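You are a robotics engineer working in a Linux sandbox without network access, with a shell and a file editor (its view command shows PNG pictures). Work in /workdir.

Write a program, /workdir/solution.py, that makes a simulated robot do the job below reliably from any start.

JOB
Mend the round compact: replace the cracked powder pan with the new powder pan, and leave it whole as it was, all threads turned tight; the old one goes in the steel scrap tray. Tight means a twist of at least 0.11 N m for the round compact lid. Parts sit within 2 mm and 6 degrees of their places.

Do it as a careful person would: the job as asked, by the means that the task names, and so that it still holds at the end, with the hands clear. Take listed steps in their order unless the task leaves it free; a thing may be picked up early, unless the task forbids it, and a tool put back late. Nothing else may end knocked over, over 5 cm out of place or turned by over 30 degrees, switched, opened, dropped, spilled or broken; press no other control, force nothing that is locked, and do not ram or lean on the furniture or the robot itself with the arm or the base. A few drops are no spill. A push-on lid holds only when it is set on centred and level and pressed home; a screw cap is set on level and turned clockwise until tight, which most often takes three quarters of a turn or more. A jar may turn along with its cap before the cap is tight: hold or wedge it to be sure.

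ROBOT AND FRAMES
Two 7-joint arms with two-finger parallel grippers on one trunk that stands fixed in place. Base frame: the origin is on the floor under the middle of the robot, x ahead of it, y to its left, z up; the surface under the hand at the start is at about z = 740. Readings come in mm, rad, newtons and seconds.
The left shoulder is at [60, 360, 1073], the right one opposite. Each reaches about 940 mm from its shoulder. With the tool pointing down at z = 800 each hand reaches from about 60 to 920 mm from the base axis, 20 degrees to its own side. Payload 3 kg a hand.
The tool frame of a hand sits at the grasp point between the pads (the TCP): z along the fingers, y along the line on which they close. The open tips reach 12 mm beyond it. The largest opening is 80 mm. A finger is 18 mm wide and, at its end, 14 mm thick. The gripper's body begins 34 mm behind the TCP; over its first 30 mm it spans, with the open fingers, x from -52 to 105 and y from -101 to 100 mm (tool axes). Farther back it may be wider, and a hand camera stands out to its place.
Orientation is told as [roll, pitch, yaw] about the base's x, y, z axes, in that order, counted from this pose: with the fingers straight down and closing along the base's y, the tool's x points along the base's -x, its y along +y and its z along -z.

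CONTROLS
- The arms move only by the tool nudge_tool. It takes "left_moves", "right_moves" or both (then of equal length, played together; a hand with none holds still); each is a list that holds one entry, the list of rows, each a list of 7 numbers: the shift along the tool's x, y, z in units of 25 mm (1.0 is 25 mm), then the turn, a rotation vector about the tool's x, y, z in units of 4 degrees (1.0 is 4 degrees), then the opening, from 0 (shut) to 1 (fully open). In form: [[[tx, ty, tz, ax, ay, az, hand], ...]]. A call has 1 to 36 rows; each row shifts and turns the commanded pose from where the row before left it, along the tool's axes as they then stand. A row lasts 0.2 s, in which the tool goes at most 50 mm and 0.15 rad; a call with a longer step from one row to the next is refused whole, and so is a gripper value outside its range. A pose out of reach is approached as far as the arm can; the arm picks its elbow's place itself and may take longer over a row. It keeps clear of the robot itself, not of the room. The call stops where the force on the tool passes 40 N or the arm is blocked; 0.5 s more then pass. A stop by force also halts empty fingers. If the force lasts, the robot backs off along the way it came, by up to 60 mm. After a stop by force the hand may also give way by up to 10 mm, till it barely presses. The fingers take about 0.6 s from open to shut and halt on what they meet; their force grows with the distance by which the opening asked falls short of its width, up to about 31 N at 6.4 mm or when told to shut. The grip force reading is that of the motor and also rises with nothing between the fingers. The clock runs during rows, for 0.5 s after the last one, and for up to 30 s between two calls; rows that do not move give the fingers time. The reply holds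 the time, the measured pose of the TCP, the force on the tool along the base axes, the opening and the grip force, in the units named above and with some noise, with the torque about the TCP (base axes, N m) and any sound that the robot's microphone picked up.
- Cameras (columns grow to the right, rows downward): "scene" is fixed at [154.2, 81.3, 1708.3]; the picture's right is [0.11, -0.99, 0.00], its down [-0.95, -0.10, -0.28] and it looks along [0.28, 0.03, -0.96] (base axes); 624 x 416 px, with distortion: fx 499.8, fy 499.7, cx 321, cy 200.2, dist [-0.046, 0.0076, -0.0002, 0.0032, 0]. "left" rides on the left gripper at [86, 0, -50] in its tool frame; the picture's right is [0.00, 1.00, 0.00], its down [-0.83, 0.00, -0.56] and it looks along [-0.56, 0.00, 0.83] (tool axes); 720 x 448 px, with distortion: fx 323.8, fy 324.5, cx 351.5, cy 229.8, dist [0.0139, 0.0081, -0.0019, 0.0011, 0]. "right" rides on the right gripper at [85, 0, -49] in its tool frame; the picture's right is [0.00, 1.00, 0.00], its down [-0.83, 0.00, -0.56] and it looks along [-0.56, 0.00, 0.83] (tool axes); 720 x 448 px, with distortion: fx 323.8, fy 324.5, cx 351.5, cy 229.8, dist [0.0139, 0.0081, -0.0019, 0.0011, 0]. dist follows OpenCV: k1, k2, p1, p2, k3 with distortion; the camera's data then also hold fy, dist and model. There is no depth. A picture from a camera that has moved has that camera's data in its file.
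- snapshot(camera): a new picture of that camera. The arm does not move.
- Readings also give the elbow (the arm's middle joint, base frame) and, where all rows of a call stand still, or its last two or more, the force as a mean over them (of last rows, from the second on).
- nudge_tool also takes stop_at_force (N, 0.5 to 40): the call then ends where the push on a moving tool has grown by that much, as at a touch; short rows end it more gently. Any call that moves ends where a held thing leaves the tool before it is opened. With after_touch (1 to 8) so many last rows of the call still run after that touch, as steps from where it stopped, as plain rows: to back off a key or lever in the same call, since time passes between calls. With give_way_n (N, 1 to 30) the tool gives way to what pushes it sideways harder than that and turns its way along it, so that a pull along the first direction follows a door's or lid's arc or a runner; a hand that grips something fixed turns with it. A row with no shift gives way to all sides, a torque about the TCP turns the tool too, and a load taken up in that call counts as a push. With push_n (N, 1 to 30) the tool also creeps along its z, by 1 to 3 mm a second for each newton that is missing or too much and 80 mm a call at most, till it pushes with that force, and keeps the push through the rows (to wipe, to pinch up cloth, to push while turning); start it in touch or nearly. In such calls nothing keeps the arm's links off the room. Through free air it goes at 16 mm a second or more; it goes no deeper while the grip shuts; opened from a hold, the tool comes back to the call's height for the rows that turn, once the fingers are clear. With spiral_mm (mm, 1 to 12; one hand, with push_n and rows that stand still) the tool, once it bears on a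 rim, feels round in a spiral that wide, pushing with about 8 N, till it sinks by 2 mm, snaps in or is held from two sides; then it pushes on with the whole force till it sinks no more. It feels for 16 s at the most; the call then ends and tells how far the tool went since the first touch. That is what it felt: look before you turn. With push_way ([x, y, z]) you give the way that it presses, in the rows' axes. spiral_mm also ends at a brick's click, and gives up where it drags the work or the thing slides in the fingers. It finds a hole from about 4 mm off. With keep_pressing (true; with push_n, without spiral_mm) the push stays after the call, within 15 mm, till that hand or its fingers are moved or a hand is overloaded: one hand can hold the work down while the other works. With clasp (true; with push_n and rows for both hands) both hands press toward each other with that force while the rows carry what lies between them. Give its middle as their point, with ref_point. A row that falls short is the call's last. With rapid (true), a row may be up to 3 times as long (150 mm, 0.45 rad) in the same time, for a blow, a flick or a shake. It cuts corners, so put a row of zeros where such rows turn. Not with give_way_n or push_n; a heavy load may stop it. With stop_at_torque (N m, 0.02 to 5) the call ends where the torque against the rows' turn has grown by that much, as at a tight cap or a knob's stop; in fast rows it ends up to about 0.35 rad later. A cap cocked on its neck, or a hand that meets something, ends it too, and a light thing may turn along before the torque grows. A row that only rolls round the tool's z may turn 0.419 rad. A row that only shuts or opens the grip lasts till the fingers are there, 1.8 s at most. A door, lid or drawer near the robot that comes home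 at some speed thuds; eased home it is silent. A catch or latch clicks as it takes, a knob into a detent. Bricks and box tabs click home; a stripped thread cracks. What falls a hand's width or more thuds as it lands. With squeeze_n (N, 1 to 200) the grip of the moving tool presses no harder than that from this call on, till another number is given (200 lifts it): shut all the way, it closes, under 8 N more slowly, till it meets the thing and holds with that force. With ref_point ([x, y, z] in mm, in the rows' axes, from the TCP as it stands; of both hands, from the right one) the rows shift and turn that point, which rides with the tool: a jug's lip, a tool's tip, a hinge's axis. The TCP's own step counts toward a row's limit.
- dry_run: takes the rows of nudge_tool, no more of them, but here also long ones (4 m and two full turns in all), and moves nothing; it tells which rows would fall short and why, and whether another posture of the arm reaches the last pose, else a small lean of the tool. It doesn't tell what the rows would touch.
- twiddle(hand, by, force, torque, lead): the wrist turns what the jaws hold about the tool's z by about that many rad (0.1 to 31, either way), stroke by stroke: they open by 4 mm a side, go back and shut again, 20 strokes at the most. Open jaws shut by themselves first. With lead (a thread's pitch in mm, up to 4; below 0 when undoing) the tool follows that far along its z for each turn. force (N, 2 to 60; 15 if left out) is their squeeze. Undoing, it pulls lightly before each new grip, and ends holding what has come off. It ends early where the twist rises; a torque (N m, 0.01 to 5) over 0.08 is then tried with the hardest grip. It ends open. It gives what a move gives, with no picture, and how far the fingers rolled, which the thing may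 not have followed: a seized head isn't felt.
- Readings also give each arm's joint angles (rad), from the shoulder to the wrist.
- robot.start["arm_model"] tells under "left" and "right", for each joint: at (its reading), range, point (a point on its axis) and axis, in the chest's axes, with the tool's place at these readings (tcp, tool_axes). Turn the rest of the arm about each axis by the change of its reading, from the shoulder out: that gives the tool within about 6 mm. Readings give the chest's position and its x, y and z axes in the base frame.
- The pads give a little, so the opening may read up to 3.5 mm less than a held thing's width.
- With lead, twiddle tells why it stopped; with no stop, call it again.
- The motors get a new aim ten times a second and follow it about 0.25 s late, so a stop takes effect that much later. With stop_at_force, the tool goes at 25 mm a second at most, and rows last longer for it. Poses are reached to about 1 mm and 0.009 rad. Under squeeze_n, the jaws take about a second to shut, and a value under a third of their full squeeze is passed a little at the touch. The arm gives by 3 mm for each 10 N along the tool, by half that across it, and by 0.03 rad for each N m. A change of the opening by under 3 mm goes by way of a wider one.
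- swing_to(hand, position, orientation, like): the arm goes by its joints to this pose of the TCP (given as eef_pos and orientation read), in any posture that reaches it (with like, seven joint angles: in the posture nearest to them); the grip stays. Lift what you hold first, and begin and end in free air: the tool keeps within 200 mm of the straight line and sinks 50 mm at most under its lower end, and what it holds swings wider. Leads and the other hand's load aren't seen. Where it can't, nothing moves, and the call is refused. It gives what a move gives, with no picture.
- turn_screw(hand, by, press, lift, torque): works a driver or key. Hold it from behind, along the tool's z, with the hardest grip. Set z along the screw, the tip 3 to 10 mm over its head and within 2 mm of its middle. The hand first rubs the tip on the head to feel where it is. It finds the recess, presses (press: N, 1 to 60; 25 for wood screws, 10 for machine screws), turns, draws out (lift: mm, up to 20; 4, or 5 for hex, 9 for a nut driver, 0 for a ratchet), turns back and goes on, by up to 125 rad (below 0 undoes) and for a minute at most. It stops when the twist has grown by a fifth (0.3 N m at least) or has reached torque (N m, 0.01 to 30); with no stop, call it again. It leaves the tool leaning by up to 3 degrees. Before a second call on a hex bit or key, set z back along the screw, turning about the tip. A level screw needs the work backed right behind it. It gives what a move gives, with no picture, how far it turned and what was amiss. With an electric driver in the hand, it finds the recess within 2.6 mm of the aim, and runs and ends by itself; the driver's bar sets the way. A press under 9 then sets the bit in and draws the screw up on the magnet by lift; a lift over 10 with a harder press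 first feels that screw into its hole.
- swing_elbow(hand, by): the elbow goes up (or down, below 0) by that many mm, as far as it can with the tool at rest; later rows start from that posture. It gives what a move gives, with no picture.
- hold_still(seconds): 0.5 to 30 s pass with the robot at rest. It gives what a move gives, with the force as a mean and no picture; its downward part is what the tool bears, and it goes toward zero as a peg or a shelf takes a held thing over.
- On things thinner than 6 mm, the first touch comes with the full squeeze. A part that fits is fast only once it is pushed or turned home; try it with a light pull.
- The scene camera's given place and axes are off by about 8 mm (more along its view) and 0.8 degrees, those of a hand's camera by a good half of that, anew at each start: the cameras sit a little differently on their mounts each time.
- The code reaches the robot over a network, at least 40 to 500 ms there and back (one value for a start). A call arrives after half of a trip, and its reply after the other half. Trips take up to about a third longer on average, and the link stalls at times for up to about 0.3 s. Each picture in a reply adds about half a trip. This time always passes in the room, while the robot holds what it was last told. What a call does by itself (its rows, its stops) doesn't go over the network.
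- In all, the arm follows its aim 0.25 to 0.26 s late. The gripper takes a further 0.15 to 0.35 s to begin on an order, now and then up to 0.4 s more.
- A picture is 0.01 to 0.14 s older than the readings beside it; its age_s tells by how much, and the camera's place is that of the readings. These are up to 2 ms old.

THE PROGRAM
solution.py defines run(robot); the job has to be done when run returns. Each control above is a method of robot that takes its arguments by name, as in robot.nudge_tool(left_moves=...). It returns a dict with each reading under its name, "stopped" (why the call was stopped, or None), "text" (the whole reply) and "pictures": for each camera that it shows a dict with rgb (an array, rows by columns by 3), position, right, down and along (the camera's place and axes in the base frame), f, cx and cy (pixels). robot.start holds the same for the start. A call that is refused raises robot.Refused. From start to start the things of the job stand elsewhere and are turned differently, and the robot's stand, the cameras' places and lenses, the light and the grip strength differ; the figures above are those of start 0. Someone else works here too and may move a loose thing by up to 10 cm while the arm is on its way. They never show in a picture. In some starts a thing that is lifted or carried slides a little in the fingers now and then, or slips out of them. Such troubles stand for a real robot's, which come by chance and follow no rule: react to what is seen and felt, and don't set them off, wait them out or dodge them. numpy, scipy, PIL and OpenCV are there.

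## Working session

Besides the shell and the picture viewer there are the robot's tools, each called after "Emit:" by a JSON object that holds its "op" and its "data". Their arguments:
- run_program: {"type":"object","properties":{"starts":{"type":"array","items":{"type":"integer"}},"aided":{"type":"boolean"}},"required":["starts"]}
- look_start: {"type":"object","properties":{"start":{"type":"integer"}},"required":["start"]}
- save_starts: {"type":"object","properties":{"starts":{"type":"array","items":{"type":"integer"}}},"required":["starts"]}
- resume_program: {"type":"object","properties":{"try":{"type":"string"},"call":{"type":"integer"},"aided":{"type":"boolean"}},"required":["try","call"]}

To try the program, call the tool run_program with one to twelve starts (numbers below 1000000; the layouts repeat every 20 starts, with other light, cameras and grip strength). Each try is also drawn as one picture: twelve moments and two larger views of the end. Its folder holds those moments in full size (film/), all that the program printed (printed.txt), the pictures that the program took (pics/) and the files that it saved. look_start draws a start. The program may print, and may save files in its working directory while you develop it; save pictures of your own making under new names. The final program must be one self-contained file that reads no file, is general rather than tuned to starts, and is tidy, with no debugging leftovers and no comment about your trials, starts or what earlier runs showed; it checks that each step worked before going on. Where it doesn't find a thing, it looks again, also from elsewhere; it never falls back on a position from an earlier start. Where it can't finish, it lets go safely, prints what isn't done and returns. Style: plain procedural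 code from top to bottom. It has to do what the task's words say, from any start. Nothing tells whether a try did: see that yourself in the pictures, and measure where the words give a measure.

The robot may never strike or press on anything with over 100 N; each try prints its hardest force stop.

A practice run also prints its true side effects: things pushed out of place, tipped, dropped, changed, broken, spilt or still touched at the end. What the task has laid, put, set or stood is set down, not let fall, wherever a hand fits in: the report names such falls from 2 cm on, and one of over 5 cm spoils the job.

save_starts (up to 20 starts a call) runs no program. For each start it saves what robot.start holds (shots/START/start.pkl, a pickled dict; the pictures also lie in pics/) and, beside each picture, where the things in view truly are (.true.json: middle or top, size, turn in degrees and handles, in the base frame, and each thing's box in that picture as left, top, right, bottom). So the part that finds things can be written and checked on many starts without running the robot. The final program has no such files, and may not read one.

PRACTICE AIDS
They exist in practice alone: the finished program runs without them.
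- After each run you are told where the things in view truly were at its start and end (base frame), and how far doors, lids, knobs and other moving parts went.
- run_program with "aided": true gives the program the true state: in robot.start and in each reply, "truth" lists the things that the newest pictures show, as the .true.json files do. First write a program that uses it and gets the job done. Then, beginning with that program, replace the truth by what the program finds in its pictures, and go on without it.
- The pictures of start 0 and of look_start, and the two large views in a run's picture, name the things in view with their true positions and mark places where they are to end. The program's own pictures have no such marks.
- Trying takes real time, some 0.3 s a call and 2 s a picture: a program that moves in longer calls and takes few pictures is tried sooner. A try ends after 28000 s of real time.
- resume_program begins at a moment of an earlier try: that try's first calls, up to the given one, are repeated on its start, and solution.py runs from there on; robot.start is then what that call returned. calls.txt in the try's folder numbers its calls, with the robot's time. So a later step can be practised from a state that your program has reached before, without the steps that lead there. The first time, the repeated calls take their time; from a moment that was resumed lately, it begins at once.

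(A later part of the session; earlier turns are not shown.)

View /workdir/pics/leaf.png

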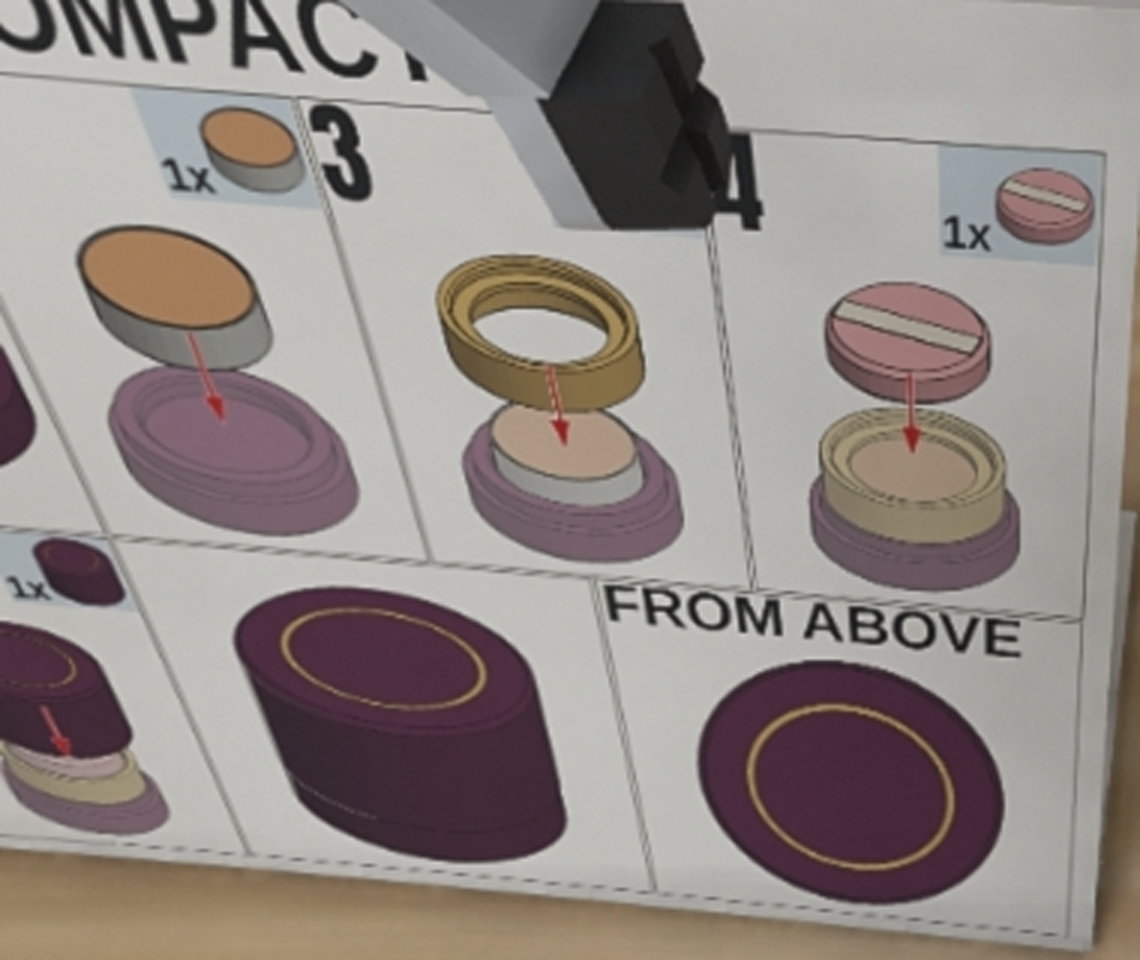

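```bash
mkdir -p /workdir/dev; cd /workdir; cat > dev/lib0.py <<'EOF'
import numpy as np, cv2, time, pickle
from scipy.spatial.transform import Rotation as Rot
R0 = np.diag([-1.0, 1.0, -1.0])
S = {}
def keep(r):
    S['r'] = r
    return r
def pose(h):
    r = S['r']
    return np.array(r[h+'_eef_pos'], float), Rot.from_euler('xyz', r[h+'_orientation']).as_matrix() @ R0
def down(yaw=0, pitch=0, roll=0):
    return Rot.from_euler('z', yaw, degrees=True).as_matrix() @ Rot.from_euler('xy', [roll,pitch], degrees=True).as_matrix() @ R0
def rows_to(h, p1, R1, grip, step=30., astep=0.12):
    p0, Ra = pose(h)
    if R1 is None: R1 = Ra
    rv = Rot.from_matrix(Ra.T @ R1).as_rotvec()
    n = int(max(1, np.ceil(np.linalg.norm(np.array(p1)-p0)/step), np.ceil(np.linalg.norm(rv)/astep)))
    rows = []
    for i in range(n):
        Ri = Ra @ Rot.from_rotvec(rv*i/n).as_matrix()
        rows.append([*(Ri.T @ (np.array(p1)-p0)/n/25), *(np.degrees(rv)/n/4), grip])
    return [[float(v) for v in r] for r in rows]
def nudge(robot, h, rows, **kw):
    t=time.time()
    r = keep(robot.nudge_tool(**{h+'_moves': [rows]}, **kw))
    show(h, kw)
    return r
def show(h, tag=''):
    r=S['r']
    print('t', r['time_s'], r[h+'_eef_pos'], r[h+'_orientation'], 'F', r[h+'_wrist_force'], 'T', r[h+'_ft_torque'], 'w', r[h+'_gripper_width'], r[h+'_finger_force'], 'stop', r['stopped'], list(r.get('pictures',{})), tag)
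    extra=[l for l in r['text'].split('\n') if not l.startswith(('left_','right_','chest','time_s'))]
    if extra: print('    ', extra)
def go(robot, h, p, R, grip, step=30., **kw):
    return nudge(robot, h, rows_to(h, p, R, grip, step), **kw)
def truth(r=None):
    r = r or S['r']
    t = r.get('truth')
    if isinstance(t, dict): t = t['things']
    return {x['name']: x for x in (t or [])}
def ptruth(r=None):
    for k,x in truth(r).items():
        if 'centre' in x and any(s in k for s in ('round','pan','puff','ring','bezel')): print('      ', k, x['centre'], x['size'], x['yaw'], x['tilt'], x['foot_top_z'], {a:b for a,b in x.items() if a not in ('name','centre','size','yaw','tilt','foot_top_z','box')})
EOF
cat > dev/e1.py <<'EOF'
def run(robot):
    keep(robot.start)
    print(robot.start['truth'])
    T = truth()
    c = np.array(T['round compact lid']['centre'])
    h='right'
    r=go(robot,h,[c[0],c[1],900],down(0),1)
    print(r['text']); print(r.keys())
    r=keep(robot.snapshot(camera=h)); print(r['text']); print(r.keys())
    go(robot,h,[c[0],c[1],840],down(0),1)
    keep(robot.snapshot(camera=h))
    go(robot,h,[c[0],c[1],786],down(0),1,step=15)
    nudge(robot,h,[[0,0,0,0,0,0,0]])
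    keep(robot.snapshot(camera=h)); ptruth()
    for i in range(3):
        nudge(robot,h,[[0,0,0,0,0,-0.5,0]]*3)
        ptruth()
    keep(robot.snapshot(camera=h)); ptruth()
EOF
cat dev/lib0.py dev/e1.py > solution.py
```

```text
(no output)
```

Emit:
{"op": "run_program", "data": {"starts": [0], "aided": true}}

```text
start 0: the program crashed; ended at 3 s after 2 calls; force stops 0; side effects: none; picture: runs/002_start0/film.png
truly, at the start (base frame, mm): round compact base middle [388.0, 12.0, 760.0], turned -130.0 degrees; new powder pan middle [397.0, 104.0, 758.0], turned 2.0 degrees; round compact lid middle [388.0, 12.0, 780.0], turned -130.0 degrees; scrap tray top [504.0, 231.0, 756.0], turned -90.0 degrees; steel scrap tray middle [504.0, 231.0, 759.0], turned -90.0 degrees; compact leaflet middle [739.0, 70.0, 873.0], turned -96.0 degrees; repairs work board middle [434.0, 66.0, 746.0], turned -90.0 degrees; black sock tray middle [585.0, -425.0, 757.0], turned -90.0 degrees
truly, at the end (base frame, mm): round compact base middle [388.0, 12.0, 760.0], turned -130.0 degrees; new powder pan middle [397.0, 104.0, 758.0], turned 2.0 degrees; round compact lid middle [388.0, 12.0, 780.0], turned -130.0 degrees; scrap tray top [504.0, 231.0, 756.0], turned -90.0 degrees; repairs work board middle [434.0, 66.0, 746.0], turned -90.0 degrees; steel scrap tray middle [504.0, 231.0, 759.0], turned -90.0 degrees; compact leaflet middle [739.0, 70.0, 873.0], turned -96.0 degrees
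 'foot_top_z': [740.0, 752.0]}, {'name': 'black sock tray', 'centre': [585.0, -425.0, 757.0], 'size': [190.0, 180.0, 35.0], 'yaw': -90.0, 'tilt': 0, 'foot_top_z': [740.0, 775.0]}]
t 3.0 [388.4, 12.0, 899.8] [-0.002, -0.002, 0.0] F [0.1, 0.4, -0.1] T [0.0, 0.01, 0.03] w 80.0 0.1 stop None [] {}
     ["right joints allow a turn about the tool's z of: [1.222, -5.236]"]
time_s: 3.0
left_eef_pos: [536.6, 363.1, 1039.9]
left_orientation: [0.0, 0.0, 0.0]
left_wrist_force: [-0.4, 0.1, -0.6]
left_ft_torque: [0.0, -0.04, -0.01]
left_gripper_width: 79.8
left_finger_force: 0.0
left_joint angles: [-0.017, -0.175, 0.009, 2.353, 0.002, 0.963, -0.009]
left_elbow: [83.4, 359.1, 1397.9]
right_eef_pos: [388.4, 12.0, 899.8]
right_orientation: [-0.002, -0.002, 0.0]
right_wrist_force: [0.1, 0.4, -0.1]
right_ft_torque: [0.0, 0.01, 0.03]
right_gripper_width: 80.0
right_finger_force: 0.1
right_joint angles: [0.571, 0.133, 0.272, 2.409, -0.066, 0.606, 0.895]
right_elbow: [150.1, -274.8, 1377.0]
right joints allow a turn about the tool's z of: [1.222, -5.236]
chest position: [0.1, -0.2, 1073.0]
chest axes: [[1.0, 0.0, 0.0], [0.0, 1.0, 0.0001], [0.0, -0.0001, 1.0]]
dict_keys(['stopped', 'text', 'time_s', 'left_eef_pos', 'left_orientation', 'left_wrist_force', 'left_ft_torque', 'left_gripper_width', 'left_finger_force', 'left_joint angles', 'left_elbow', 'right_eef_pos', 'right_orientation', 'right_wrist_force', 'right_ft_torque', 'right_gripper_width', 'right_finger_force', 'right_joint angles', 'right_elbow', "right joints allow a turn about the tool's z of", 'chest position', 'chest axes', 'truth', 'pictures'])
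taken
dict_keys(['stopped', 'text', 'taken', 'truth', 'pictures'])
Traceback (most recent call last):
  File "solution.py", line 52, in run
    go(robot,h,[c[0],c[1],840],down(0),1)
    ~~^^^^^^^^^^^^^^^^^^^^^^^^^^^^^^^^^^^
  File "solution.py", line 34, in go
    return nudge(robot, h, rows_to(h, p, R, grip, step), **kw)
                           ~~~~~~~^^^^^^^^^^^^^^^^^^^^^
  File "solution.py", line 14, in rows_to
    p0, Ra = pose(h)
             ~~~~^^^
  File "solution.py", line 10, in pose
    return np.array(r[h+'_eef_pos'], float), Rot.from_euler('xyz', r[h+'_orientation']).as_matrix() @ R0
                    ~^^^^^^^^^^^^^^
KeyError: 'right_eef_pos'
```

```bash
cd /workdir; cat >> dev/lib0.py <<'EOF'
def snap(robot, cam):
    r = robot.snapshot(camera=cam)
    if 'truth' in r: ptruth(r)
    return r['pictures'][cam]
EOF
cat > dev/e1.py <<'EOF'
def run(robot):
    keep(robot.start)
    T = truth()
    c = np.array(T['round compact lid']['centre'])
    h='right'
    r=go(robot,h,[c[0],c[1],900],down(0),1)
    snap(robot,h)
    go(robot,h,[c[0],c[1],840],down(0),1)
    snap(robot,h)
    go(robot,h,[c[0],c[1],786],down(0),1,step=15)
    nudge(robot,h,[[0,0,0,0,0,0,0]])
    snap(robot,h)
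    for i in range(4):
        nudge(robot,h,[[0,0,0,0,0,-0.5,0]]*3)
        ptruth()
    snap(robot,h)
EOF
cat dev/lib0.py dev/e1.py > solution.py
```

```text
(no output)
```

Emit:
{"op": "run_program", "data": {"starts": [0], "aided": true}}

```text
start 0: the program ran to its end; ended at 12 s after 12 calls; force stops 0; side effects: pot lid is still touched; picture: runs/003_start0/film.png
truly, at the start (base frame, mm): round compact base middle [388.0, 12.0, 760.0], turned -130.0 degrees; new powder pan middle [397.0, 104.0, 758.0], turned 2.0 degrees; round compact lid middle [388.0, 12.0, 780.0], turned -130.0 degrees; scrap tray top [504.0, 231.0, 756.0], turned -90.0 degrees; steel scrap tray middle [504.0, 231.0, 759.0], turned -90.0 degrees; compact leaflet middle [739.0, 70.0, 873.0], turned -96.0 degrees; repairs work board middle [434.0, 66.0, 746.0], turned -90.0 degrees; black sock tray middle [585.0, -425.0, 757.0], turned -90.0 degrees
truly, at the end (base frame, mm): round compact base middle [388.0, 13.0, 761.0], turned -106.0 degrees; new powder pan middle [397.0, 104.0, 758.0], turned 2.0 degrees; round compact lid middle [388.0, 13.0, 781.0], turned -106.0 degrees; scrap tray top [504.0, 231.0, 756.0], turned -90.0 degrees; repairs work board middle [434.0, 66.0, 746.0], turned -90.0 degrees; steel scrap tray middle [504.0, 231.0, 759.0], turned -90.0 degrees; compact leaflet middle [739.0, 70.0, 873.0], turned -96.0 degrees
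 57.9 31.0 stop None [] {}
     ["right joints allow a turn about the tool's z of: [1.92, -5.236]"]
       round compact base [388.0, 13.0, 760.0] [58.0, 58.0, 17.0] -129.0 0 [752.0, 769.0] {}
       new powder pan [397.0, 104.0, 758.0] [40.0, 40.0, 13.0] 2.0 0 [752.0, 765.0] {}
       round compact lid [388.0, 13.0, 780.0] [59.0, 59.0, 32.0] -129.0 0 [764.0, 796.0] {}
t 8.8 [388.4, 12.0, 786.1] [-0.002, 0.0, 0.103] F [0.6, -0.1, -0.8] T [0.01, 0.01, -0.02] w 57.9 31.0 stop None [] {}
     ["right joints allow a turn about the tool's z of: [2.094, -5.236]"]
       round compact base [388.0, 12.0, 761.0] [58.0, 58.0, 17.0] -123.0 0 [753.0, 770.0] {}
       new powder pan [397.0, 104.0, 758.0] [40.0, 40.0, 13.0] 2.0 0 [752.0, 765.0] {}
       round compact lid [388.0, 12.0, 781.0] [59.0, 59.0, 32.0] -123.0 0 [765.0, 797.0] {}
t 10.0 [388.0, 12.3, 786.2] [-0.002, 0.0, 0.208] F [0.4, -0.7, 0.5] T [-0.04, -0.02, 0.0] w 57.9 31.4 stop None [] {}
     ["right joints allow a turn about the tool's z of: [2.269, -5.061]"]
       round compact base [388.0, 12.0, 761.0] [58.0, 58.0, 17.0] -118.0 0 [753.0, 770.0] {}
       new powder pan [397.0, 104.0, 758.0] [40.0, 40.0, 13.0] 2.0 0 [752.0, 765.0] {}
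       round compact lid [388.0, 12.0, 781.0] [59.0, 59.0, 32.0] -118.0 0 [765.0, 797.0] {}
t 11.2 [388.1, 12.9, 785.5] [0.003, 0.0, 0.313] F [-0.8, -0.1, -0.1] T [0.03, 0.0, -0.01] w 57.9 30.8 stop None [] {}
     ["right joints allow a turn about the tool's z of: [2.269, -4.887]"]
       round compact base [388.0, 13.0, 761.0] [58.0, 58.0, 17.0] -112.0 0 [752.0, 769.0] {}
       new powder pan [397.0, 104.0, 758.0] [40.0, 40.0, 13.0] 2.0 0 [752.0, 765.0] {}
       round compact lid [388.0, 13.0, 780.0] [59.0, 59.0, 32.0] -112.0 0 [764.0, 796.0] {}
t 12.3 [388.6, 12.6, 785.8] [0.002, 0.002, 0.415] F [0.0, -0.5, 0.4] T [0.0, -0.02, 0.01] w 57.9 31.4 stop None [] {}
     ["right joints allow a turn about the tool's z of: [2.443, -4.887]"]
       round compact base [388.0, 13.0, 761.0] [58.0, 58.0, 17.0] -106.0 0 [752.0, 770.0] {}
       new powder pan [397.0, 104.0, 758.0] [40.0, 40.0, 13.0] 2.0 0 [752.0, 765.0] {}
       round compact lid [388.0, 13.0, 781.0] [59.0, 59.0, 32.0] -106.0 0 [765.0, 797.0] {}
       round compact base [388.0, 13.0, 761.0] [58.0, 58.0, 17.0] -106.0 0 [752.0, 770.0] {}
       new powder pan [397.0, 104.0, 758.0] [40.0, 40.0, 13.0] 2.0 0 [752.0, 765.0] {}
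       round compact lid [388.0, 13.0, 781.0] [59.0, 59.0, 32.0] -106.0 0 [765.0, 797.0] {}
```

```bash
cd /workdir; ls -R runs/003_start0; cat runs/003_start0/calls.txt | cut -c1-200; head -30 runs/003_start0/printed.txt; python3 -c "
import cv2,numpy as np,glob
f=sorted(glob.glob('runs/003_start0/pics/*right.png'))[-4:]
print(f)
ims=[cv2.imread(x) for x in f]
cv2.imwrite('pics/v.png',np.vstack([np.hstack(ims[:2]),np.hstack(ims[2:])]))"
```

```text
runs/003_start0:
calls.txt
film
film.png
pics
printed.txt
solution.py

runs/003_start0/film:
00_0s.png
01_0s.png
02_6s.png
03_6s.png
04_6s.png
05_6s.png
06_11s.png
07_11s.png
08_11s.png
09_11s.png
10_12s.png
11_12s.png

runs/003_start0/pics:
000_left.json
000_left.png
000_right.json
000_right.png
000_scene.json
000_scene.png
002_right.json
002_right.png
004_right.json
004_right.png
008_right.json
008_right.png
014_right.json
014_right.png
1 3.0 s nudge_tool
2 3.1 s snapshot
3 4.1 s nudge_tool
4 4.2 s snapshot
5 5.6 s nudge_tool
6 7.5 s nudge_tool
7 7.6 s snapshot
8 8.8 s nudge_tool
9 10.0 s nudge_tool
10 11.2 s nudge_tool
11 12.3 s nudge_tool
12 12.4 s snapshot
t 3.0 [388.4, 12.0, 899.8] [-0.002, -0.002, 0.0] F [0.1, 0.4, -0.1] T [0.0, 0.01, 0.03] w 80.0 0.1 stop None [] {}
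     ["right joints allow a turn about the tool's z of: [1.222, -5.236]"]
       round compact base [388.0, 12.0, 760.0] [58.0, 58.0, 17.0] -130.0 0 [752.0, 769.0] {}
       new powder pan [397.0, 104.0, 758.0] [40.0, 40.0, 13.0] 2.0 0 [752.0, 765.0] {}
       round compact lid [388.0, 12.0, 780.0] [59.0, 59.0, 32.0] -130.0 0 [764.0, 796.0] {}
t 4.1 [387.1, 11.4, 840.3] [0.0, 0.0, 0.0] F [0.4, -0.2, 0.7] T [0.02, -0.03, -0.03] w 80.0 0.1 stop None [] {}
     ["right joints allow a turn about the tool's z of: [1.222, -5.236]"]
       round compact base [388.0, 12.0, 760.0] [58.0, 58.0, 17.0] -130.0 0 [752.0, 769.0] {}
       new powder pan [397.0, 104.0, 758.0] [40.0, 40.0, 13.0] 2.0 0 [752.0, 765.0] {}
       round compact lid [388.0, 12.0, 780.0] [59.0, 59.0, 32.0] -130.0 0 [764.0, 796.0] {}
t 5.6 [388.1, 13.0, 784.7] [0.0, 0.0, 0.0] F [0.2, 0.2, -0.3] T [0.01, -0.02, -0.02] w 80.0 0.0 stop None [] {}
     ["right joints allow a turn about the tool's z of: [1.92, -5.236]"]
t 7.5 [388.3, 12.9, 785.2] [0.0, 0.0, 0.0] F [0.0, 0.5, 0.7] T [-0.01, -0.01, -0.03] w 57.9 31.0 stop None [] {}
     ["right joints allow a turn about the tool's z of: [1.92, -5.236]"]
       round compact base [388.0, 13.0, 760.0] [58.0, 58.0, 17.0] -129.0 0 [752.0, 769.0] {}
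       new powder pan [397.0, 104.0, 758.0] [40.0, 40.0, 13.0] 2.0 0 [752.0, 765.0] {}
       round compact lid [388.0, 13.0, 780.0] [59.0, 59.0, 32.0] -129.0 0 [764.0, 796.0] {}
t 8.8 [388.4, 12.0, 786.1] [-0.002, 0.0, 0.103] F [0.6, -0.1, -0.8] T [0.01, 0.01, -0.02] w 57.9 31.0 stop None [] {}
     ["right joints allow a turn about the tool's z of: [2.094, -5.236]"]
       round compact base [388.0, 12.0, 761.0] [58.0, 58.0, 17.0] -123.0 0 [753.0, 770.0] {}
       new powder pan [397.0, 104.0, 758.0] [40.0, 40.0, 13.0] 2.0 0 [752.0, 765.0] {}
       round compact lid [388.0, 12.0, 781.0] [59.0, 59.0, 32.0] -123.0 0 [765.0, 797.0] {}
t 10.0 [388.0, 12.3, 786.2] [-0.002, 0.0, 0.208] F [0.4, -0.7, 0.5] T [-0.04, -0.02, 0.0] w 57.9 31.4 stop None [] {}
     ["right joints allow a turn about the tool's z of: [2.269, -5.061]"]
       round compact base [388.0, 12.0, 761.0] [58.0, 58.0, 17.0] -118.0 0 [753.0, 770.0] {}
       new powder pan [397.0, 104.0, 758.0] [40.0, 40.0, 13.0] 2.0 0 [752.0, 765.0] {}
       round compact lid [388.0, 12.0, 781.0] [59.0, 59.0, 32.0] -118.0 0 [765.0, 797.0] {}
t 11.2 [388.1, 12.9, 785.5] [0.003, 0.0, 0.313] F [-0.8, -0.1, -0.1] T [0.03, 0.0, -0.01] w 57.9 30.8 stop None [] {}
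     ["right joints allow a turn about the tool's z of: [2.269, -4.887]"]
       round compact base [388.0, 13.0, 761.0] [58.0, 58.0, 17.0] -112.0 0 [752.0, 769.0] {}
['runs/003_start0/pics/002_right.png', 'runs/003_start0/pics/004_right.png', 'runs/003_start0/pics/008_right.png', 'runs/003_start0/pics/014_right.png']
```

View /workdir/pics/v.png

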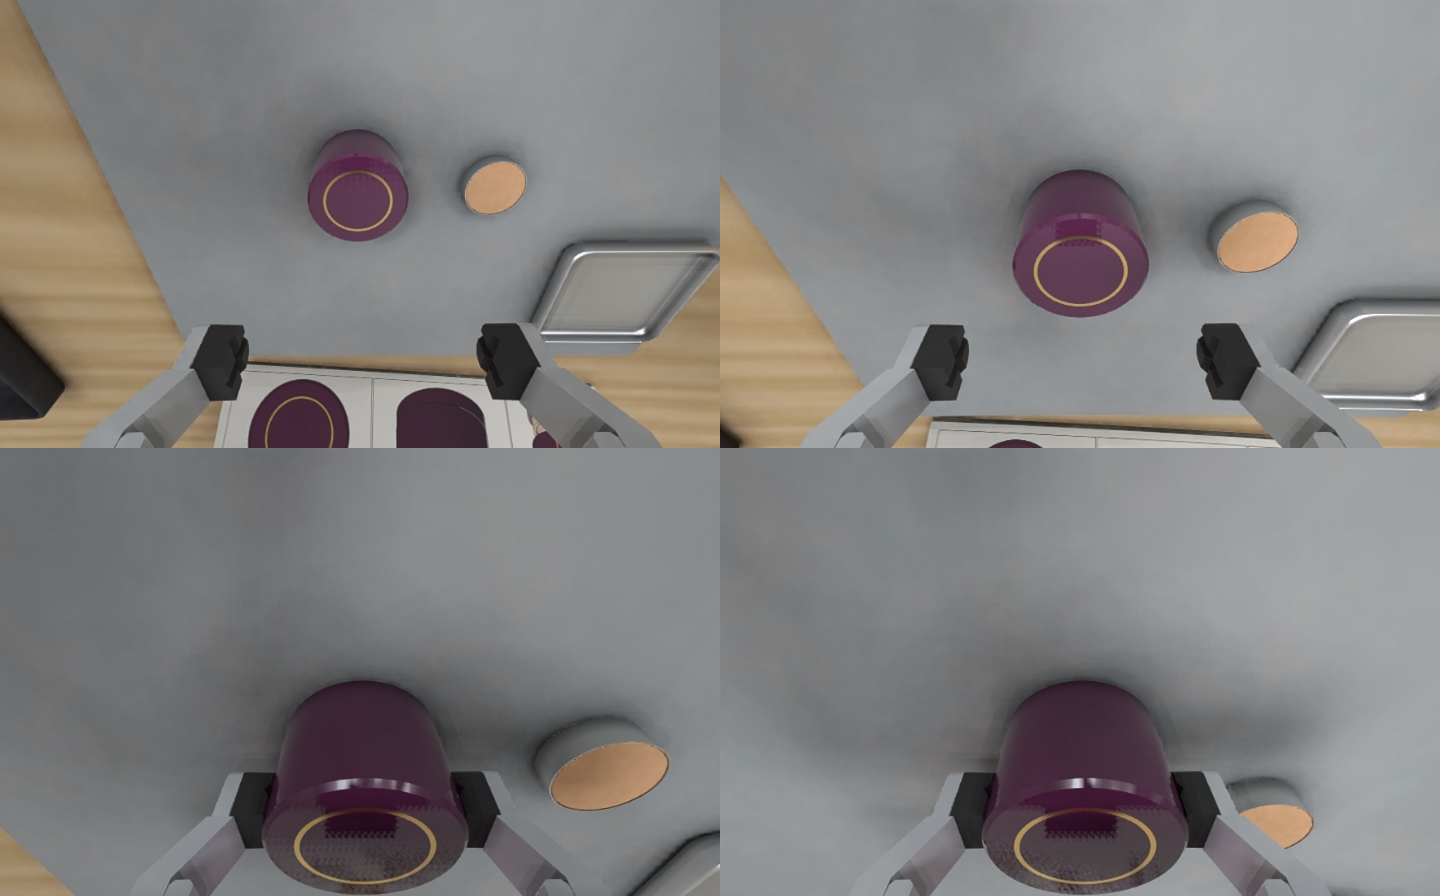

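```bash
cd /workdir; cat > dev/e1.py <<'EOF'
def run(robot):
    keep(robot.start)
    h='right'
    nudge(robot,h,[[0,0,0,0,0,0,0]]*6,push_n=20); ptruth()
    for i in range(6):
        nudge(robot,h,[[0,0,0,0,0,-0.25,0]]*3,push_n=20)
        ptruth()
    for i in range(4):
        nudge(robot,h,[[0,0,0,0,0,-2,0]]*5,push_n=20)
        ptruth()
    snap(robot,h)
EOF
sed -i "s/    extra=\[l for l in r\['text'\].split('\\\\n') if not l.startswith(('left_','right_','chest','time_s'))\]/    extra=[l for l in r['text'].split('\\\\n') if not l.startswith(('left_','right_','chest','time_s','right joints','left joints'))]/" dev/lib0.py; grep -n extra dev/lib0.py
cat dev/lib0.py dev/e1.py > solution.py
```

```text
31:    extra=[l for l in r['text'].split('\n') if not l.startswith(('left_','right_','chest','time_s','right joints','left joints'))]
32:    if extra: print('    ', extra)
```

Emit:
{"op": "resume_program", "data": {"try": "003_start0", "call": 6, "aided": true}}

```text
start 0: the program ran to its end; ended at 23 s after 12 calls; force stops 0; side effects: pot lid is still touched; picture: runs/004_start0/film.png
truly, at the start (base frame, mm): round compact base middle [388.0, 12.0, 760.0], turned -130.0 degrees; new powder pan middle [397.0, 104.0, 758.0], turned 2.0 degrees; round compact lid middle [388.0, 12.0, 780.0], turned -130.0 degrees; scrap tray top [504.0, 231.0, 756.0], turned -90.0 degrees; steel scrap tray middle [504.0, 231.0, 759.0], turned -90.0 degrees; compact leaflet middle [739.0, 70.0, 873.0], turned -96.0 degrees; repairs work board middle [434.0, 66.0, 746.0], turned -90.0 degrees; black sock tray middle [585.0, -425.0, 757.0], turned -90.0 degrees
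truly, at the end (base frame, mm): round compact base middle [390.0, 14.0, 760.0], turned -121.0 degrees; new powder pan middle [397.0, 104.0, 758.0], turned 2.0 degrees; round compact lid middle [390.0, 14.0, 781.0], turned 49.0 degrees; scrap tray top [504.0, 231.0, 756.0], turned -90.0 degrees; repairs work board middle [434.0, 66.0, 746.0], turned -90.0 degrees; steel scrap tray middle [504.0, 231.0, 759.0], turned -90.0 degrees; compact leaflet middle [739.0, 70.0, 873.0], turned -96.0 degrees
.0] -124.0 0 [752.0, 769.0] {}
       new powder pan [397.0, 104.0, 758.0] [40.0, 40.0, 13.0] 2.0 0 [752.0, 765.0] {}
       round compact lid [390.0, 14.0, 780.0] [59.0, 59.0, 32.0] -115.0 0 [764.0, 796.0] {}
t 16.3 [389.8, 14.5, 784.9] [0.007, -0.004, 0.307] F [-0.7, 0.2, 19.2] T [-0.16, -0.04, -0.08] w 57.8 31.6 stop None [] {'push_n': 20}
       round compact base [390.0, 14.0, 760.0] [58.0, 58.0, 17.0] -123.0 0 [752.0, 769.0] {}
       new powder pan [397.0, 104.0, 758.0] [40.0, 40.0, 13.0] 2.0 0 [752.0, 765.0] {}
       round compact lid [390.0, 14.0, 780.0] [59.0, 59.0, 32.0] -112.0 0 [764.0, 796.0] {}
t 17.9 [389.7, 14.7, 785.2] [0.0, -0.01, 1.01] F [0.3, -1.0, 20.1] T [-0.09, 0.09, -0.03] w 57.8 31.1 stop None [] {'push_n': 20}
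       round compact base [390.0, 15.0, 760.0] [58.0, 58.0, 17.0] -122.0 0 [752.0, 769.0] {}
       new powder pan [397.0, 104.0, 758.0] [40.0, 40.0, 13.0] 2.0 0 [752.0, 765.0] {}
       round compact lid [390.0, 15.0, 780.0] [59.0, 59.0, 32.0] -72.0 0 [764.0, 796.0] {}
t 19.5 [389.6, 14.8, 785.4] [-0.002, -0.009, 1.711] F [-0.1, 0.7, 23.0] T [-0.06, 0.14, -0.04] w 57.8 30.8 stop None [] {'push_n': 20}
       round compact base [390.0, 15.0, 760.0] [58.0, 58.0, 17.0] -122.0 0 [752.0, 769.0] {}
       new powder pan [397.0, 104.0, 758.0] [40.0, 40.0, 13.0] 2.0 0 [752.0, 765.0] {}
       round compact lid [390.0, 15.0, 780.0] [59.0, 59.0, 32.0] -31.0 0 [764.0, 797.0] {}
t 21.1 [389.9, 14.6, 785.4] [-0.003, -0.002, 2.405] F [-1.4, -0.8, 20.6] T [-0.1, 0.18, -0.03] w 57.8 31.5 stop None [] {'push_n': 20}
       round compact base [390.0, 15.0, 760.0] [58.0, 58.0, 17.0] -122.0 0 [752.0, 769.0] {}
       new powder pan [397.0, 104.0, 758.0] [40.0, 40.0, 13.0] 2.0 0 [752.0, 765.0] {}
       round compact lid [390.0, 15.0, 781.0] [59.0, 59.0, 32.0] 8.0 0 [765.0, 797.0] {}
t 22.7 [389.8, 14.2, 785.7] [-0.005, 0.002, 3.103] F [0.8, 0.3, 20.6] T [-0.11, 0.05, 0.02] w 57.8 31.3 stop None [] {'push_n': 20}
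       round compact base [390.0, 14.0, 760.0] [58.0, 58.0, 17.0] -121.0 0 [752.0, 769.0] {}
       new powder pan [397.0, 104.0, 758.0] [40.0, 40.0, 13.0] 2.0 0 [752.0, 765.0] {}
       round compact lid [390.0, 14.0, 781.0] [59.0, 59.0, 32.0] 49.0 0 [765.0, 797.0] {}
       round compact base [390.0, 14.0, 760.0] [58.0, 58.0, 17.0] -121.0 0 [752.0, 769.0] {}
       new powder pan [397.0, 104.0, 758.0] [40.0, 40.0, 13.0] 2.0 0 [752.0, 765.0] {}
       round compact lid [390.0, 14.0, 781.0] [59.0, 59.0, 32.0] 49.0 0 [765.0, 797.0] {}
```

```bash
cd /workdir; d=$(ls -d runs/* | tail -1); grep -v "new powder" $d/printed.txt
```

```text
t 9.2 [388.8, 13.5, 785.0] [0.0, -0.002, 0.0] F [-3.4, -4.8, 18.6] T [-0.12, 0.08, 0.04] w 57.8 31.4 stop None [] {'push_n': 20}
       round compact base [388.0, 13.0, 760.0] [58.0, 58.0, 17.0] -129.0 0 [752.0, 769.0] {}
       round compact lid [389.0, 13.0, 780.0] [59.0, 59.0, 32.0] -129.0 0 [764.0, 796.0] {}
t 10.4 [389.1, 13.7, 785.0] [0.002, -0.003, 0.047] F [-2.6, -3.1, 22.1] T [-0.15, 0.07, -0.1] w 57.8 30.8 stop None [] {'push_n': 20}
       round compact base [389.0, 14.0, 760.0] [58.0, 58.0, 17.0] -128.0 0 [752.0, 769.0] {}
       round compact lid [389.0, 14.0, 780.0] [59.0, 59.0, 32.0] -127.0 0 [764.0, 796.0] {}
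t 11.6 [389.3, 13.9, 785.0] [0.001, -0.003, 0.099] F [-3.3, -1.9, 21.5] T [-0.14, 0.1, -0.19] w 57.8 30.9 stop None [] {'push_n': 20}
       round compact base [389.0, 14.0, 760.0] [58.0, 58.0, 17.0] -127.0 0 [752.0, 769.0] {}
       round compact lid [389.0, 14.0, 780.0] [59.0, 59.0, 32.0] -124.0 0 [764.0, 796.0] {}
t 12.8 [389.6, 14.1, 785.0] [0.004, -0.004, 0.15] F [-0.5, -2.0, 18.4] T [-0.14, -0.09, -0.06] w 57.8 30.8 stop None [] {'push_n': 20}
       round compact base [389.0, 14.0, 760.0] [58.0, 58.0, 17.0] -126.0 0 [752.0, 769.0] {}
       round compact lid [389.0, 14.0, 780.0] [59.0, 59.0, 32.0] -121.0 0 [764.0, 796.0] {}
t 14.0 [389.7, 14.3, 785.0] [0.004, -0.004, 0.203] F [-0.5, -2.6, 20.1] T [-0.15, -0.02, -0.12] w 57.8 31.1 stop None [] {'push_n': 20}
       round compact base [389.0, 14.0, 760.0] [58.0, 58.0, 17.0] -125.0 0 [752.0, 769.0] {}
       round compact lid [389.0, 14.0, 780.0] [59.0, 59.0, 32.0] -118.0 0 [764.0, 796.0] {}
t 15.2 [389.7, 14.5, 784.9] [0.004, -0.005, 0.256] F [-1.7, -1.3, 20.1] T [-0.13, -0.03, -0.07] w 57.8 30.5 stop None [] {'push_n': 20}
       round compact base [390.0, 14.0, 760.0] [58.0, 58.0, 17.0] -124.0 0 [752.0, 769.0] {}
       round compact lid [390.0, 14.0, 780.0] [59.0, 59.0, 32.0] -115.0 0 [764.0, 796.0] {}
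t 16.3 [389.8, 14.5, 784.9] [0.007, -0.004, 0.307] F [-0.7, 0.2, 19.2] T [-0.16, -0.04, -0.08] w 57.8 31.6 stop None [] {'push_n': 20}
       round compact base [390.0, 14.0, 760.0] [58.0, 58.0, 17.0] -123.0 0 [752.0, 769.0] {}
       round compact lid [390.0, 14.0, 780.0] [59.0, 59.0, 32.0] -112.0 0 [764.0, 796.0] {}
t 17.9 [389.7, 14.7, 785.2] [0.0, -0.01, 1.01] F [0.3, -1.0, 20.1] T [-0.09, 0.09, -0.03] w 57.8 31.1 stop None [] {'push_n': 20}
       round compact base [390.0, 15.0, 760.0] [58.0, 58.0, 17.0] -122.0 0 [752.0, 769.0] {}
       round compact lid [390.0, 15.0, 780.0] [59.0, 59.0, 32.0] -72.0 0 [764.0, 796.0] {}
t 19.5 [389.6, 14.8, 785.4] [-0.002, -0.009, 1.711] F [-0.1, 0.7, 23.0] T [-0.06, 0.14, -0.04] w 57.8 30.8 stop None [] {'push_n': 20}
       round compact base [390.0, 15.0, 760.0] [58.0, 58.0, 17.0] -122.0 0 [752.0, 769.0] {}
       round compact lid [390.0, 15.0, 780.0] [59.0, 59.0, 32.0] -31.0 0 [764.0, 797.0] {}
t 21.1 [389.9, 14.6, 785.4] [-0.003, -0.002, 2.405] F [-1.4, -0.8, 20.6] T [-0.1, 0.18, -0.03] w 57.8 31.5 stop None [] {'push_n': 20}
       round compact base [390.0, 15.0, 760.0] [58.0, 58.0, 17.0] -122.0 0 [752.0, 769.0] {}
       round compact lid [390.0, 15.0, 781.0] [59.0, 59.0, 32.0] 8.0 0 [765.0, 797.0] {}
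t 22.7 [389.8, 14.2, 785.7] [-0.005, 0.002, 3.103] F [0.8, 0.3, 20.6] T [-0.11, 0.05, 0.02] w 57.8 31.3 stop None [] {'push_n': 20}
       round compact base [390.0, 14.0, 760.0] [58.0, 58.0, 17.0] -121.0 0 [752.0, 769.0] {}
       round compact lid [390.0, 14.0, 781.0] [59.0, 59.0, 32.0] 49.0 0 [765.0, 797.0] {}
       round compact base [390.0, 14.0, 760.0] [58.0, 58.0, 17.0] -121.0 0 [752.0, 769.0] {}
       round compact lid [390.0, 14.0, 781.0] [59.0, 59.0, 32.0] 49.0 0 [765.0, 797.0] {}
```

```bash
cd /workdir; cat > dev/e1.py <<'EOF'
def run(robot):
    keep(robot.start)
    h='right'
    for i in range(3):
        nudge(robot,h,[[0,0,0,0,0,-2,0]]*4,push_n=8)
        ptruth()
    nudge(robot,h,[[0,0,-0.05,0,0,0,1]]*3); ptruth()
    nudge(robot,h,[[0,0,0,0,0,5,1]]*15); ptruth()
    nudge(robot,h,[[0,0,0,0,0,0,0]]); ptruth()
    for i in range(9):
        nudge(robot,h,[[0,0,0,0,0,-2,0]]*4,push_n=8)
        ptruth()
    nudge(robot,h,[[0,0,-0.2,0,0,0,0]]*8); ptruth()
    snap(robot,h)
EOF
sed -i "s/if 'centre' in x and any(s in k/if 'centre' in x and 'new powder' not in k and any(s in k/" dev/lib0.py
cat dev/lib0.py dev/e1.py > solution.py
```

```text
(no output)
```

Emit:
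{"op": "resume_program", "data": {"try": "004_start0", "call": 17, "aided": true}}

```text
start 0: the program ran to its end; ended at 48 s after 17 calls; force stops 0; side effects: pot lid is still touched; picture: runs/005_start0/film.png
truly, at the start (base frame, mm): round compact base middle [388.0, 12.0, 760.0], turned -130.0 degrees; new powder pan middle [397.0, 104.0, 758.0], turned 2.0 degrees; round compact lid middle [388.0, 12.0, 780.0], turned -130.0 degrees; scrap tray top [504.0, 231.0, 756.0], turned -90.0 degrees; steel scrap tray middle [504.0, 231.0, 759.0], turned -90.0 degrees; compact leaflet middle [739.0, 70.0, 873.0], turned -96.0 degrees; repairs work board middle [434.0, 66.0, 746.0], turned -90.0 degrees; black sock tray middle [585.0, -425.0, 757.0], turned -90.0 degrees
truly, at the end (base frame, mm): round compact base middle [389.0, 12.0, 760.0], turned -116.0 degrees; new powder pan middle [397.0, 104.0, 758.0], turned 2.0 degrees; powder puff middle [389.0, 12.0, 785.0], turned -116.0 degrees; gold bezel middle [389.0, 12.0, 776.0], turned -116.0 degrees; round compact lid middle [389.0, 12.0, 821.0], turned 72.0 degrees; scrap tray top [504.0, 231.0, 756.0], turned -90.0 degrees; repairs work board middle [434.0, 66.0, 746.0], turned -90.0 degrees; steel scrap tray middle [504.0, 231.0, 759.0], turned -90.0 degrees; compact leaflet middle [739.0, 70.0, 873.0], turned -96.0 degrees
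.0, 1.778] F [0.8, -1.8, 10.3] T [-0.06, 0.15, -0.03] w 57.2 30.7 stop None [] {'push_n': 8}
       round compact base [389.0, 14.0, 760.0] [58.0, 58.0, 17.0] -119.0 0 [752.0, 769.0] {}
       round compact lid [389.0, 14.0, 783.0] [59.0, 59.0, 32.0] -88.0 0 [767.0, 799.0] {}
t 40.3 [389.5, 13.4, 788.1] [-0.002, -0.001, 2.339] F [1.2, 2.0, 6.3] T [-0.08, 0.06, -0.03] w 57.2 31.4 stop None [] {'push_n': 8}
       round compact base [389.0, 14.0, 761.0] [58.0, 58.0, 17.0] -118.0 0 [752.0, 769.0] {}
       round compact lid [389.0, 14.0, 783.0] [59.0, 59.0, 32.0] -56.0 0 [767.0, 799.0] {}
t 41.7 [389.5, 13.7, 788.2] [0.0, 0.002, 2.901] F [0.7, -0.2, 10.2] T [-0.1, 0.08, -0.01] w 57.2 30.5 stop None [] {'push_n': 8}
       round compact base [389.0, 14.0, 760.0] [58.0, 58.0, 17.0] -118.0 0 [752.0, 769.0] {}
       round compact lid [389.0, 14.0, 783.0] [59.0, 59.0, 32.0] -24.0 0 [767.0, 799.0] {}
t 43.0 [389.2, 13.9, 788.5] [0.0, 0.003, -2.826] F [1.0, 0.6, 9.6] T [-0.12, 0.06, 0.0] w 57.2 31.4 stop None [] {'push_n': 8}
       round compact base [389.0, 14.0, 760.0] [58.0, 58.0, 17.0] -117.0 0 [752.0, 769.0] {}
       round compact lid [389.0, 14.0, 783.0] [59.0, 59.0, 32.0] 8.0 0 [767.0, 800.0] {}
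t 44.4 [389.1, 14.1, 788.7] [0.0, 0.003, -2.266] F [0.5, -0.1, 10.6] T [-0.07, -0.12, 0.02] w 57.2 30.6 stop None [] {'push_n': 8}
       round compact base [388.0, 14.0, 760.0] [58.0, 58.0, 17.0] -117.0 0 [752.0, 769.0] {}
       round compact lid [388.0, 14.0, 784.0] [59.0, 59.0, 32.0] 40.0 0 [767.0, 800.0] {}
t 45.8 [388.9, 13.8, 788.9] [0.0, 0.002, -1.712] F [-3.1, 0.4, 7.5] T [0.0, -0.08, -0.01] w 57.2 30.6 stop None [] {'push_n': 8}
       round compact base [389.0, 14.0, 760.0] [58.0, 58.0, 17.0] -116.0 0 [752.0, 769.0] {}
       round compact lid [389.0, 13.0, 784.0] [59.0, 59.0, 32.0] 72.0 0 [768.0, 800.0] {}
t 48.0 [388.7, 12.5, 825.6] [0.0, 0.002, -1.712] F [-0.2, -0.6, -0.9] T [-0.04, -0.01, -0.01] w 57.2 30.9 stop None [] {}
       round compact base [389.0, 12.0, 760.0] [58.0, 58.0, 17.0] -116.0 0 [752.0, 769.0] {}
       round compact lid [389.0, 12.0, 821.0] [59.0, 59.0, 32.0] 72.0 0 [804.0, 837.0] {}
       round compact base [389.0, 12.0, 760.0] [58.0, 58.0, 17.0] -116.0 0 [752.0, 769.0] {}
       powder puff [389.0, 12.0, 785.0] [42.0, 42.0, 11.0] -116.0 0 [779.0, 790.0] {}
       gold bezel [389.0, 12.0, 776.0] [50.0, 50.0, 13.0] -116.0 0 [769.0, 782.0] {}
       round compact lid [389.0, 12.0, 821.0] [59.0, 59.0, 32.0] 72.0 0 [804.0, 837.0] {}
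```

```bash
cd /workdir; d=$(ls -d runs/* | tail -1); grep -v "new powder" $d/printed.txt; ls $d/pics; cp $(ls $d/pics/*right.png | tail -1) pics/v.png
```

```text
t 24.1 [389.8, 14.2, 786.1] [-0.004, 0.001, -2.618] F [-0.3, 0.2, 10.3] T [-0.07, 0.0, -0.01] w 58.0 31.0 stop None [] {'push_n': 8}
       round compact base [390.0, 14.0, 760.0] [58.0, 58.0, 17.0] -121.0 0 [752.0, 769.0] {}
       round compact lid [390.0, 14.0, 781.0] [59.0, 59.0, 32.0] 81.0 0 [765.0, 797.0] {}
t 25.5 [389.5, 13.8, 786.3] [0.0, 0.004, -2.065] F [-0.3, 1.3, 10.1] T [-0.04, 0.07, 0.0] w 58.0 31.1 stop None [] {'push_n': 8}
       round compact base [390.0, 14.0, 760.0] [58.0, 58.0, 17.0] -120.0 0 [752.0, 769.0] {}
       round compact lid [390.0, 14.0, 782.0] [59.0, 59.0, 32.0] 112.0 0 [765.0, 798.0] {}
t 26.9 [389.6, 13.5, 786.6] [-0.002, 0.007, -1.503] F [0.9, 1.8, 7.7] T [-0.07, -0.09, 0.02] w 58.0 31.1 stop None [] {'push_n': 8}
       round compact base [390.0, 14.0, 760.0] [58.0, 58.0, 17.0] -120.0 0 [752.0, 769.0] {}
       round compact lid [390.0, 14.0, 782.0] [59.0, 59.0, 32.0] 145.0 0 [766.0, 798.0] {}
t 28.1 [388.5, 12.6, 786.6] [-0.002, 0.006, -1.503] F [0.1, 0.0, 0.1] T [-0.01, 0.0, 0.01] w 79.9 0.1 stop None [] {}
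       round compact base [390.0, 14.0, 760.0] [58.0, 58.0, 17.0] -120.0 0 [752.0, 769.0] {}
       round compact lid [390.0, 14.0, 782.0] [59.0, 59.0, 32.0] 145.0 0 [766.0, 798.0] {}
t 31.6 [388.8, 13.1, 786.8] [0.005, 0.0, -0.459] F [-0.4, 0.4, 0.4] T [-0.01, -0.03, 0.02] w 79.9 0.0 stop None [] {}
       round compact base [390.0, 14.0, 760.0] [58.0, 58.0, 17.0] -120.0 0 [752.0, 769.0] {}
       round compact lid [390.0, 14.0, 782.0] [59.0, 59.0, 32.0] 145.0 0 [766.0, 798.0] {}
t 33.3 [388.8, 13.1, 787.0] [0.002, 0.004, -0.454] F [-0.6, -0.8, -0.5] T [-0.01, 0.0, -0.03] w 57.2 31.5 stop None [] {}
       round compact base [389.0, 13.0, 761.0] [58.0, 58.0, 17.0] -120.0 0 [752.0, 769.0] {}
       round compact lid [389.0, 13.0, 782.0] [59.0, 59.0, 32.0] 144.0 0 [766.0, 798.0] {}
t 34.7 [388.8, 13.0, 787.1] [0.004, 0.002, 0.101] F [-2.8, -2.4, 8.2] T [-0.04, 0.09, 0.02] w 57.2 30.9 stop None [] {'push_n': 8}
       round compact base [389.0, 13.0, 760.0] [58.0, 58.0, 17.0] -120.0 0 [752.0, 769.0] {}
       round compact lid [389.0, 13.0, 782.0] [59.0, 59.0, 32.0] 176.0 0 [766.0, 798.0] {}
t 36.1 [388.9, 13.1, 787.4] [0.003, 0.0, 0.665] F [-1.1, -1.9, 6.8] T [-0.05, 0.05, -0.03] w 57.2 31.0 stop None [] {'push_n': 8}
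       round compact base [390.0, 13.0, 760.0] [58.0, 58.0, 17.0] -120.0 0 [752.0, 769.0] {}
       round compact lid [390.0, 13.0, 782.0] [59.0, 59.0, 32.0] -152.0 0 [766.0, 798.0] {}
t 37.5 [389.2, 13.1, 787.6] [0.002, -0.002, 1.22] F [-0.8, -2.7, 10.5] T [-0.08, 0.09, -0.01] w 57.2 31.2 stop None [] {'push_n': 8}
       round compact base [390.0, 14.0, 760.0] [58.0, 58.0, 17.0] -119.0 0 [752.0, 769.0] {}
       round compact lid [390.0, 14.0, 782.0] [59.0, 59.0, 32.0] -120.0 0 [766.0, 799.0] {}
t 38.9 [389.4, 13.5, 787.8] [0.001, 0.0, 1.778] F [0.8, -1.8, 10.3] T [-0.06, 0.15, -0.03] w 57.2 30.7 stop None [] {'push_n': 8}
       round compact base [389.0, 14.0, 760.0] [58.0, 58.0, 17.0] -119.0 0 [752.0, 769.0] {}
       round compact lid [389.0, 14.0, 783.0] [59.0, 59.0, 32.0] -88.0 0 [767.0, 799.0] {}
t 40.3 [389.5, 13.4, 788.1] [-0.002, -0.001, 2.339] F [1.2, 2.0, 6.3] T [-0.08, 0.06, -0.03] w 57.2 31.4 stop None [] {'push_n': 8}
       round compact base [389.0, 14.0, 761.0] [58.0, 58.0, 17.0] -118.0 0 [752.0, 769.0] {}
       round compact lid [389.0, 14.0, 783.0] [59.0, 59.0, 32.0] -56.0 0 [767.0, 799.0] {}
t 41.7 [389.5, 13.7, 788.2] [0.0, 0.002, 2.901] F [0.7, -0.2, 10.2] T [-0.1, 0.08, -0.01] w 57.2 30.5 stop None [] {'push_n': 8}
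       round compact base [389.0, 14.0, 760.0] [58.0, 58.0, 17.0] -118.0 0 [752.0, 769.0] {}
       round compact lid [389.0, 14.0, 783.0] [59.0, 59.0, 32.0] -24.0 0 [767.0, 799.0] {}
t 43.0 [389.2, 13.9, 788.5] [0.0, 0.003, -2.826] F [1.0, 0.6, 9.6] T [-0.12, 0.06, 0.0] w 57.2 31.4 stop None [] {'push_n': 8}
       round compact base [389.0, 14.0, 760.0] [58.0, 58.0, 17.0] -117.0 0 [752.0, 769.0] {}
       round compact lid [389.0, 14.0, 783.0] [59.0, 59.0, 32.0] 8.0 0 [767.0, 800.0] {}
t 44.4 [389.1, 14.1, 788.7] [0.0, 0.003, -2.266] F [0.5, -0.1, 10.6] T [-0.07, -0.12, 0.02] w 57.2 30.6 stop None [] {'push_n': 8}
       round compact base [388.0, 14.0, 760.0] [58.0, 58.0, 17.0] -117.0 0 [752.0, 769.0] {}
       round compact lid [388.0, 14.0, 784.0] [59.0, 59.0, 32.0] 40.0 0 [767.0, 800.0] {}
t 45.8 [388.9, 13.8, 788.9] [0.0, 0.002, -1.712] F [-3.1, 0.4, 7.5] T [0.0, -0.08, -0.01] w 57.2 30.6 stop None [] {'push_n': 8}
       round compact base [389.0, 14.0, 760.0] [58.0, 58.0, 17.0] -116.0 0 [752.0, 769.0] {}
       round compact lid [389.0, 13.0, 784.0] [59.0, 59.0, 32.0] 72.0 0 [768.0, 800.0] {}
t 48.0 [388.7, 12.5, 825.6] [0.0, 0.002, -1.712] F [-0.2, -0.6, -0.9] T [-0.04, -0.01, -0.01] w 57.2 30.9 stop None [] {}
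       round compact base [389.0, 12.0, 760.0] [58.0, 58.0, 17.0] -116.0 0 [752.0, 769.0] {}
       round compact lid [389.0, 12.0, 821.0] [59.0, 59.0, 32.0] 72.0 0 [804.0, 837.0] {}
       round compact base [389.0, 12.0, 760.0] [58.0, 58.0, 17.0] -116.0 0 [752.0, 769.0] {}
       powder puff [389.0, 12.0, 785.0] [42.0, 42.0, 11.0] -116.0 0 [779.0, 790.0] {}
       gold bezel [389.0, 12.0, 776.0] [50.0, 50.0, 13.0] -116.0 0 [769.0, 782.0] {}
       round compact lid [389.0, 12.0, 821.0] [59.0, 59.0, 32.0] 72.0 0 [804.0, 837.0] {}
044_right.json
044_right.png
```

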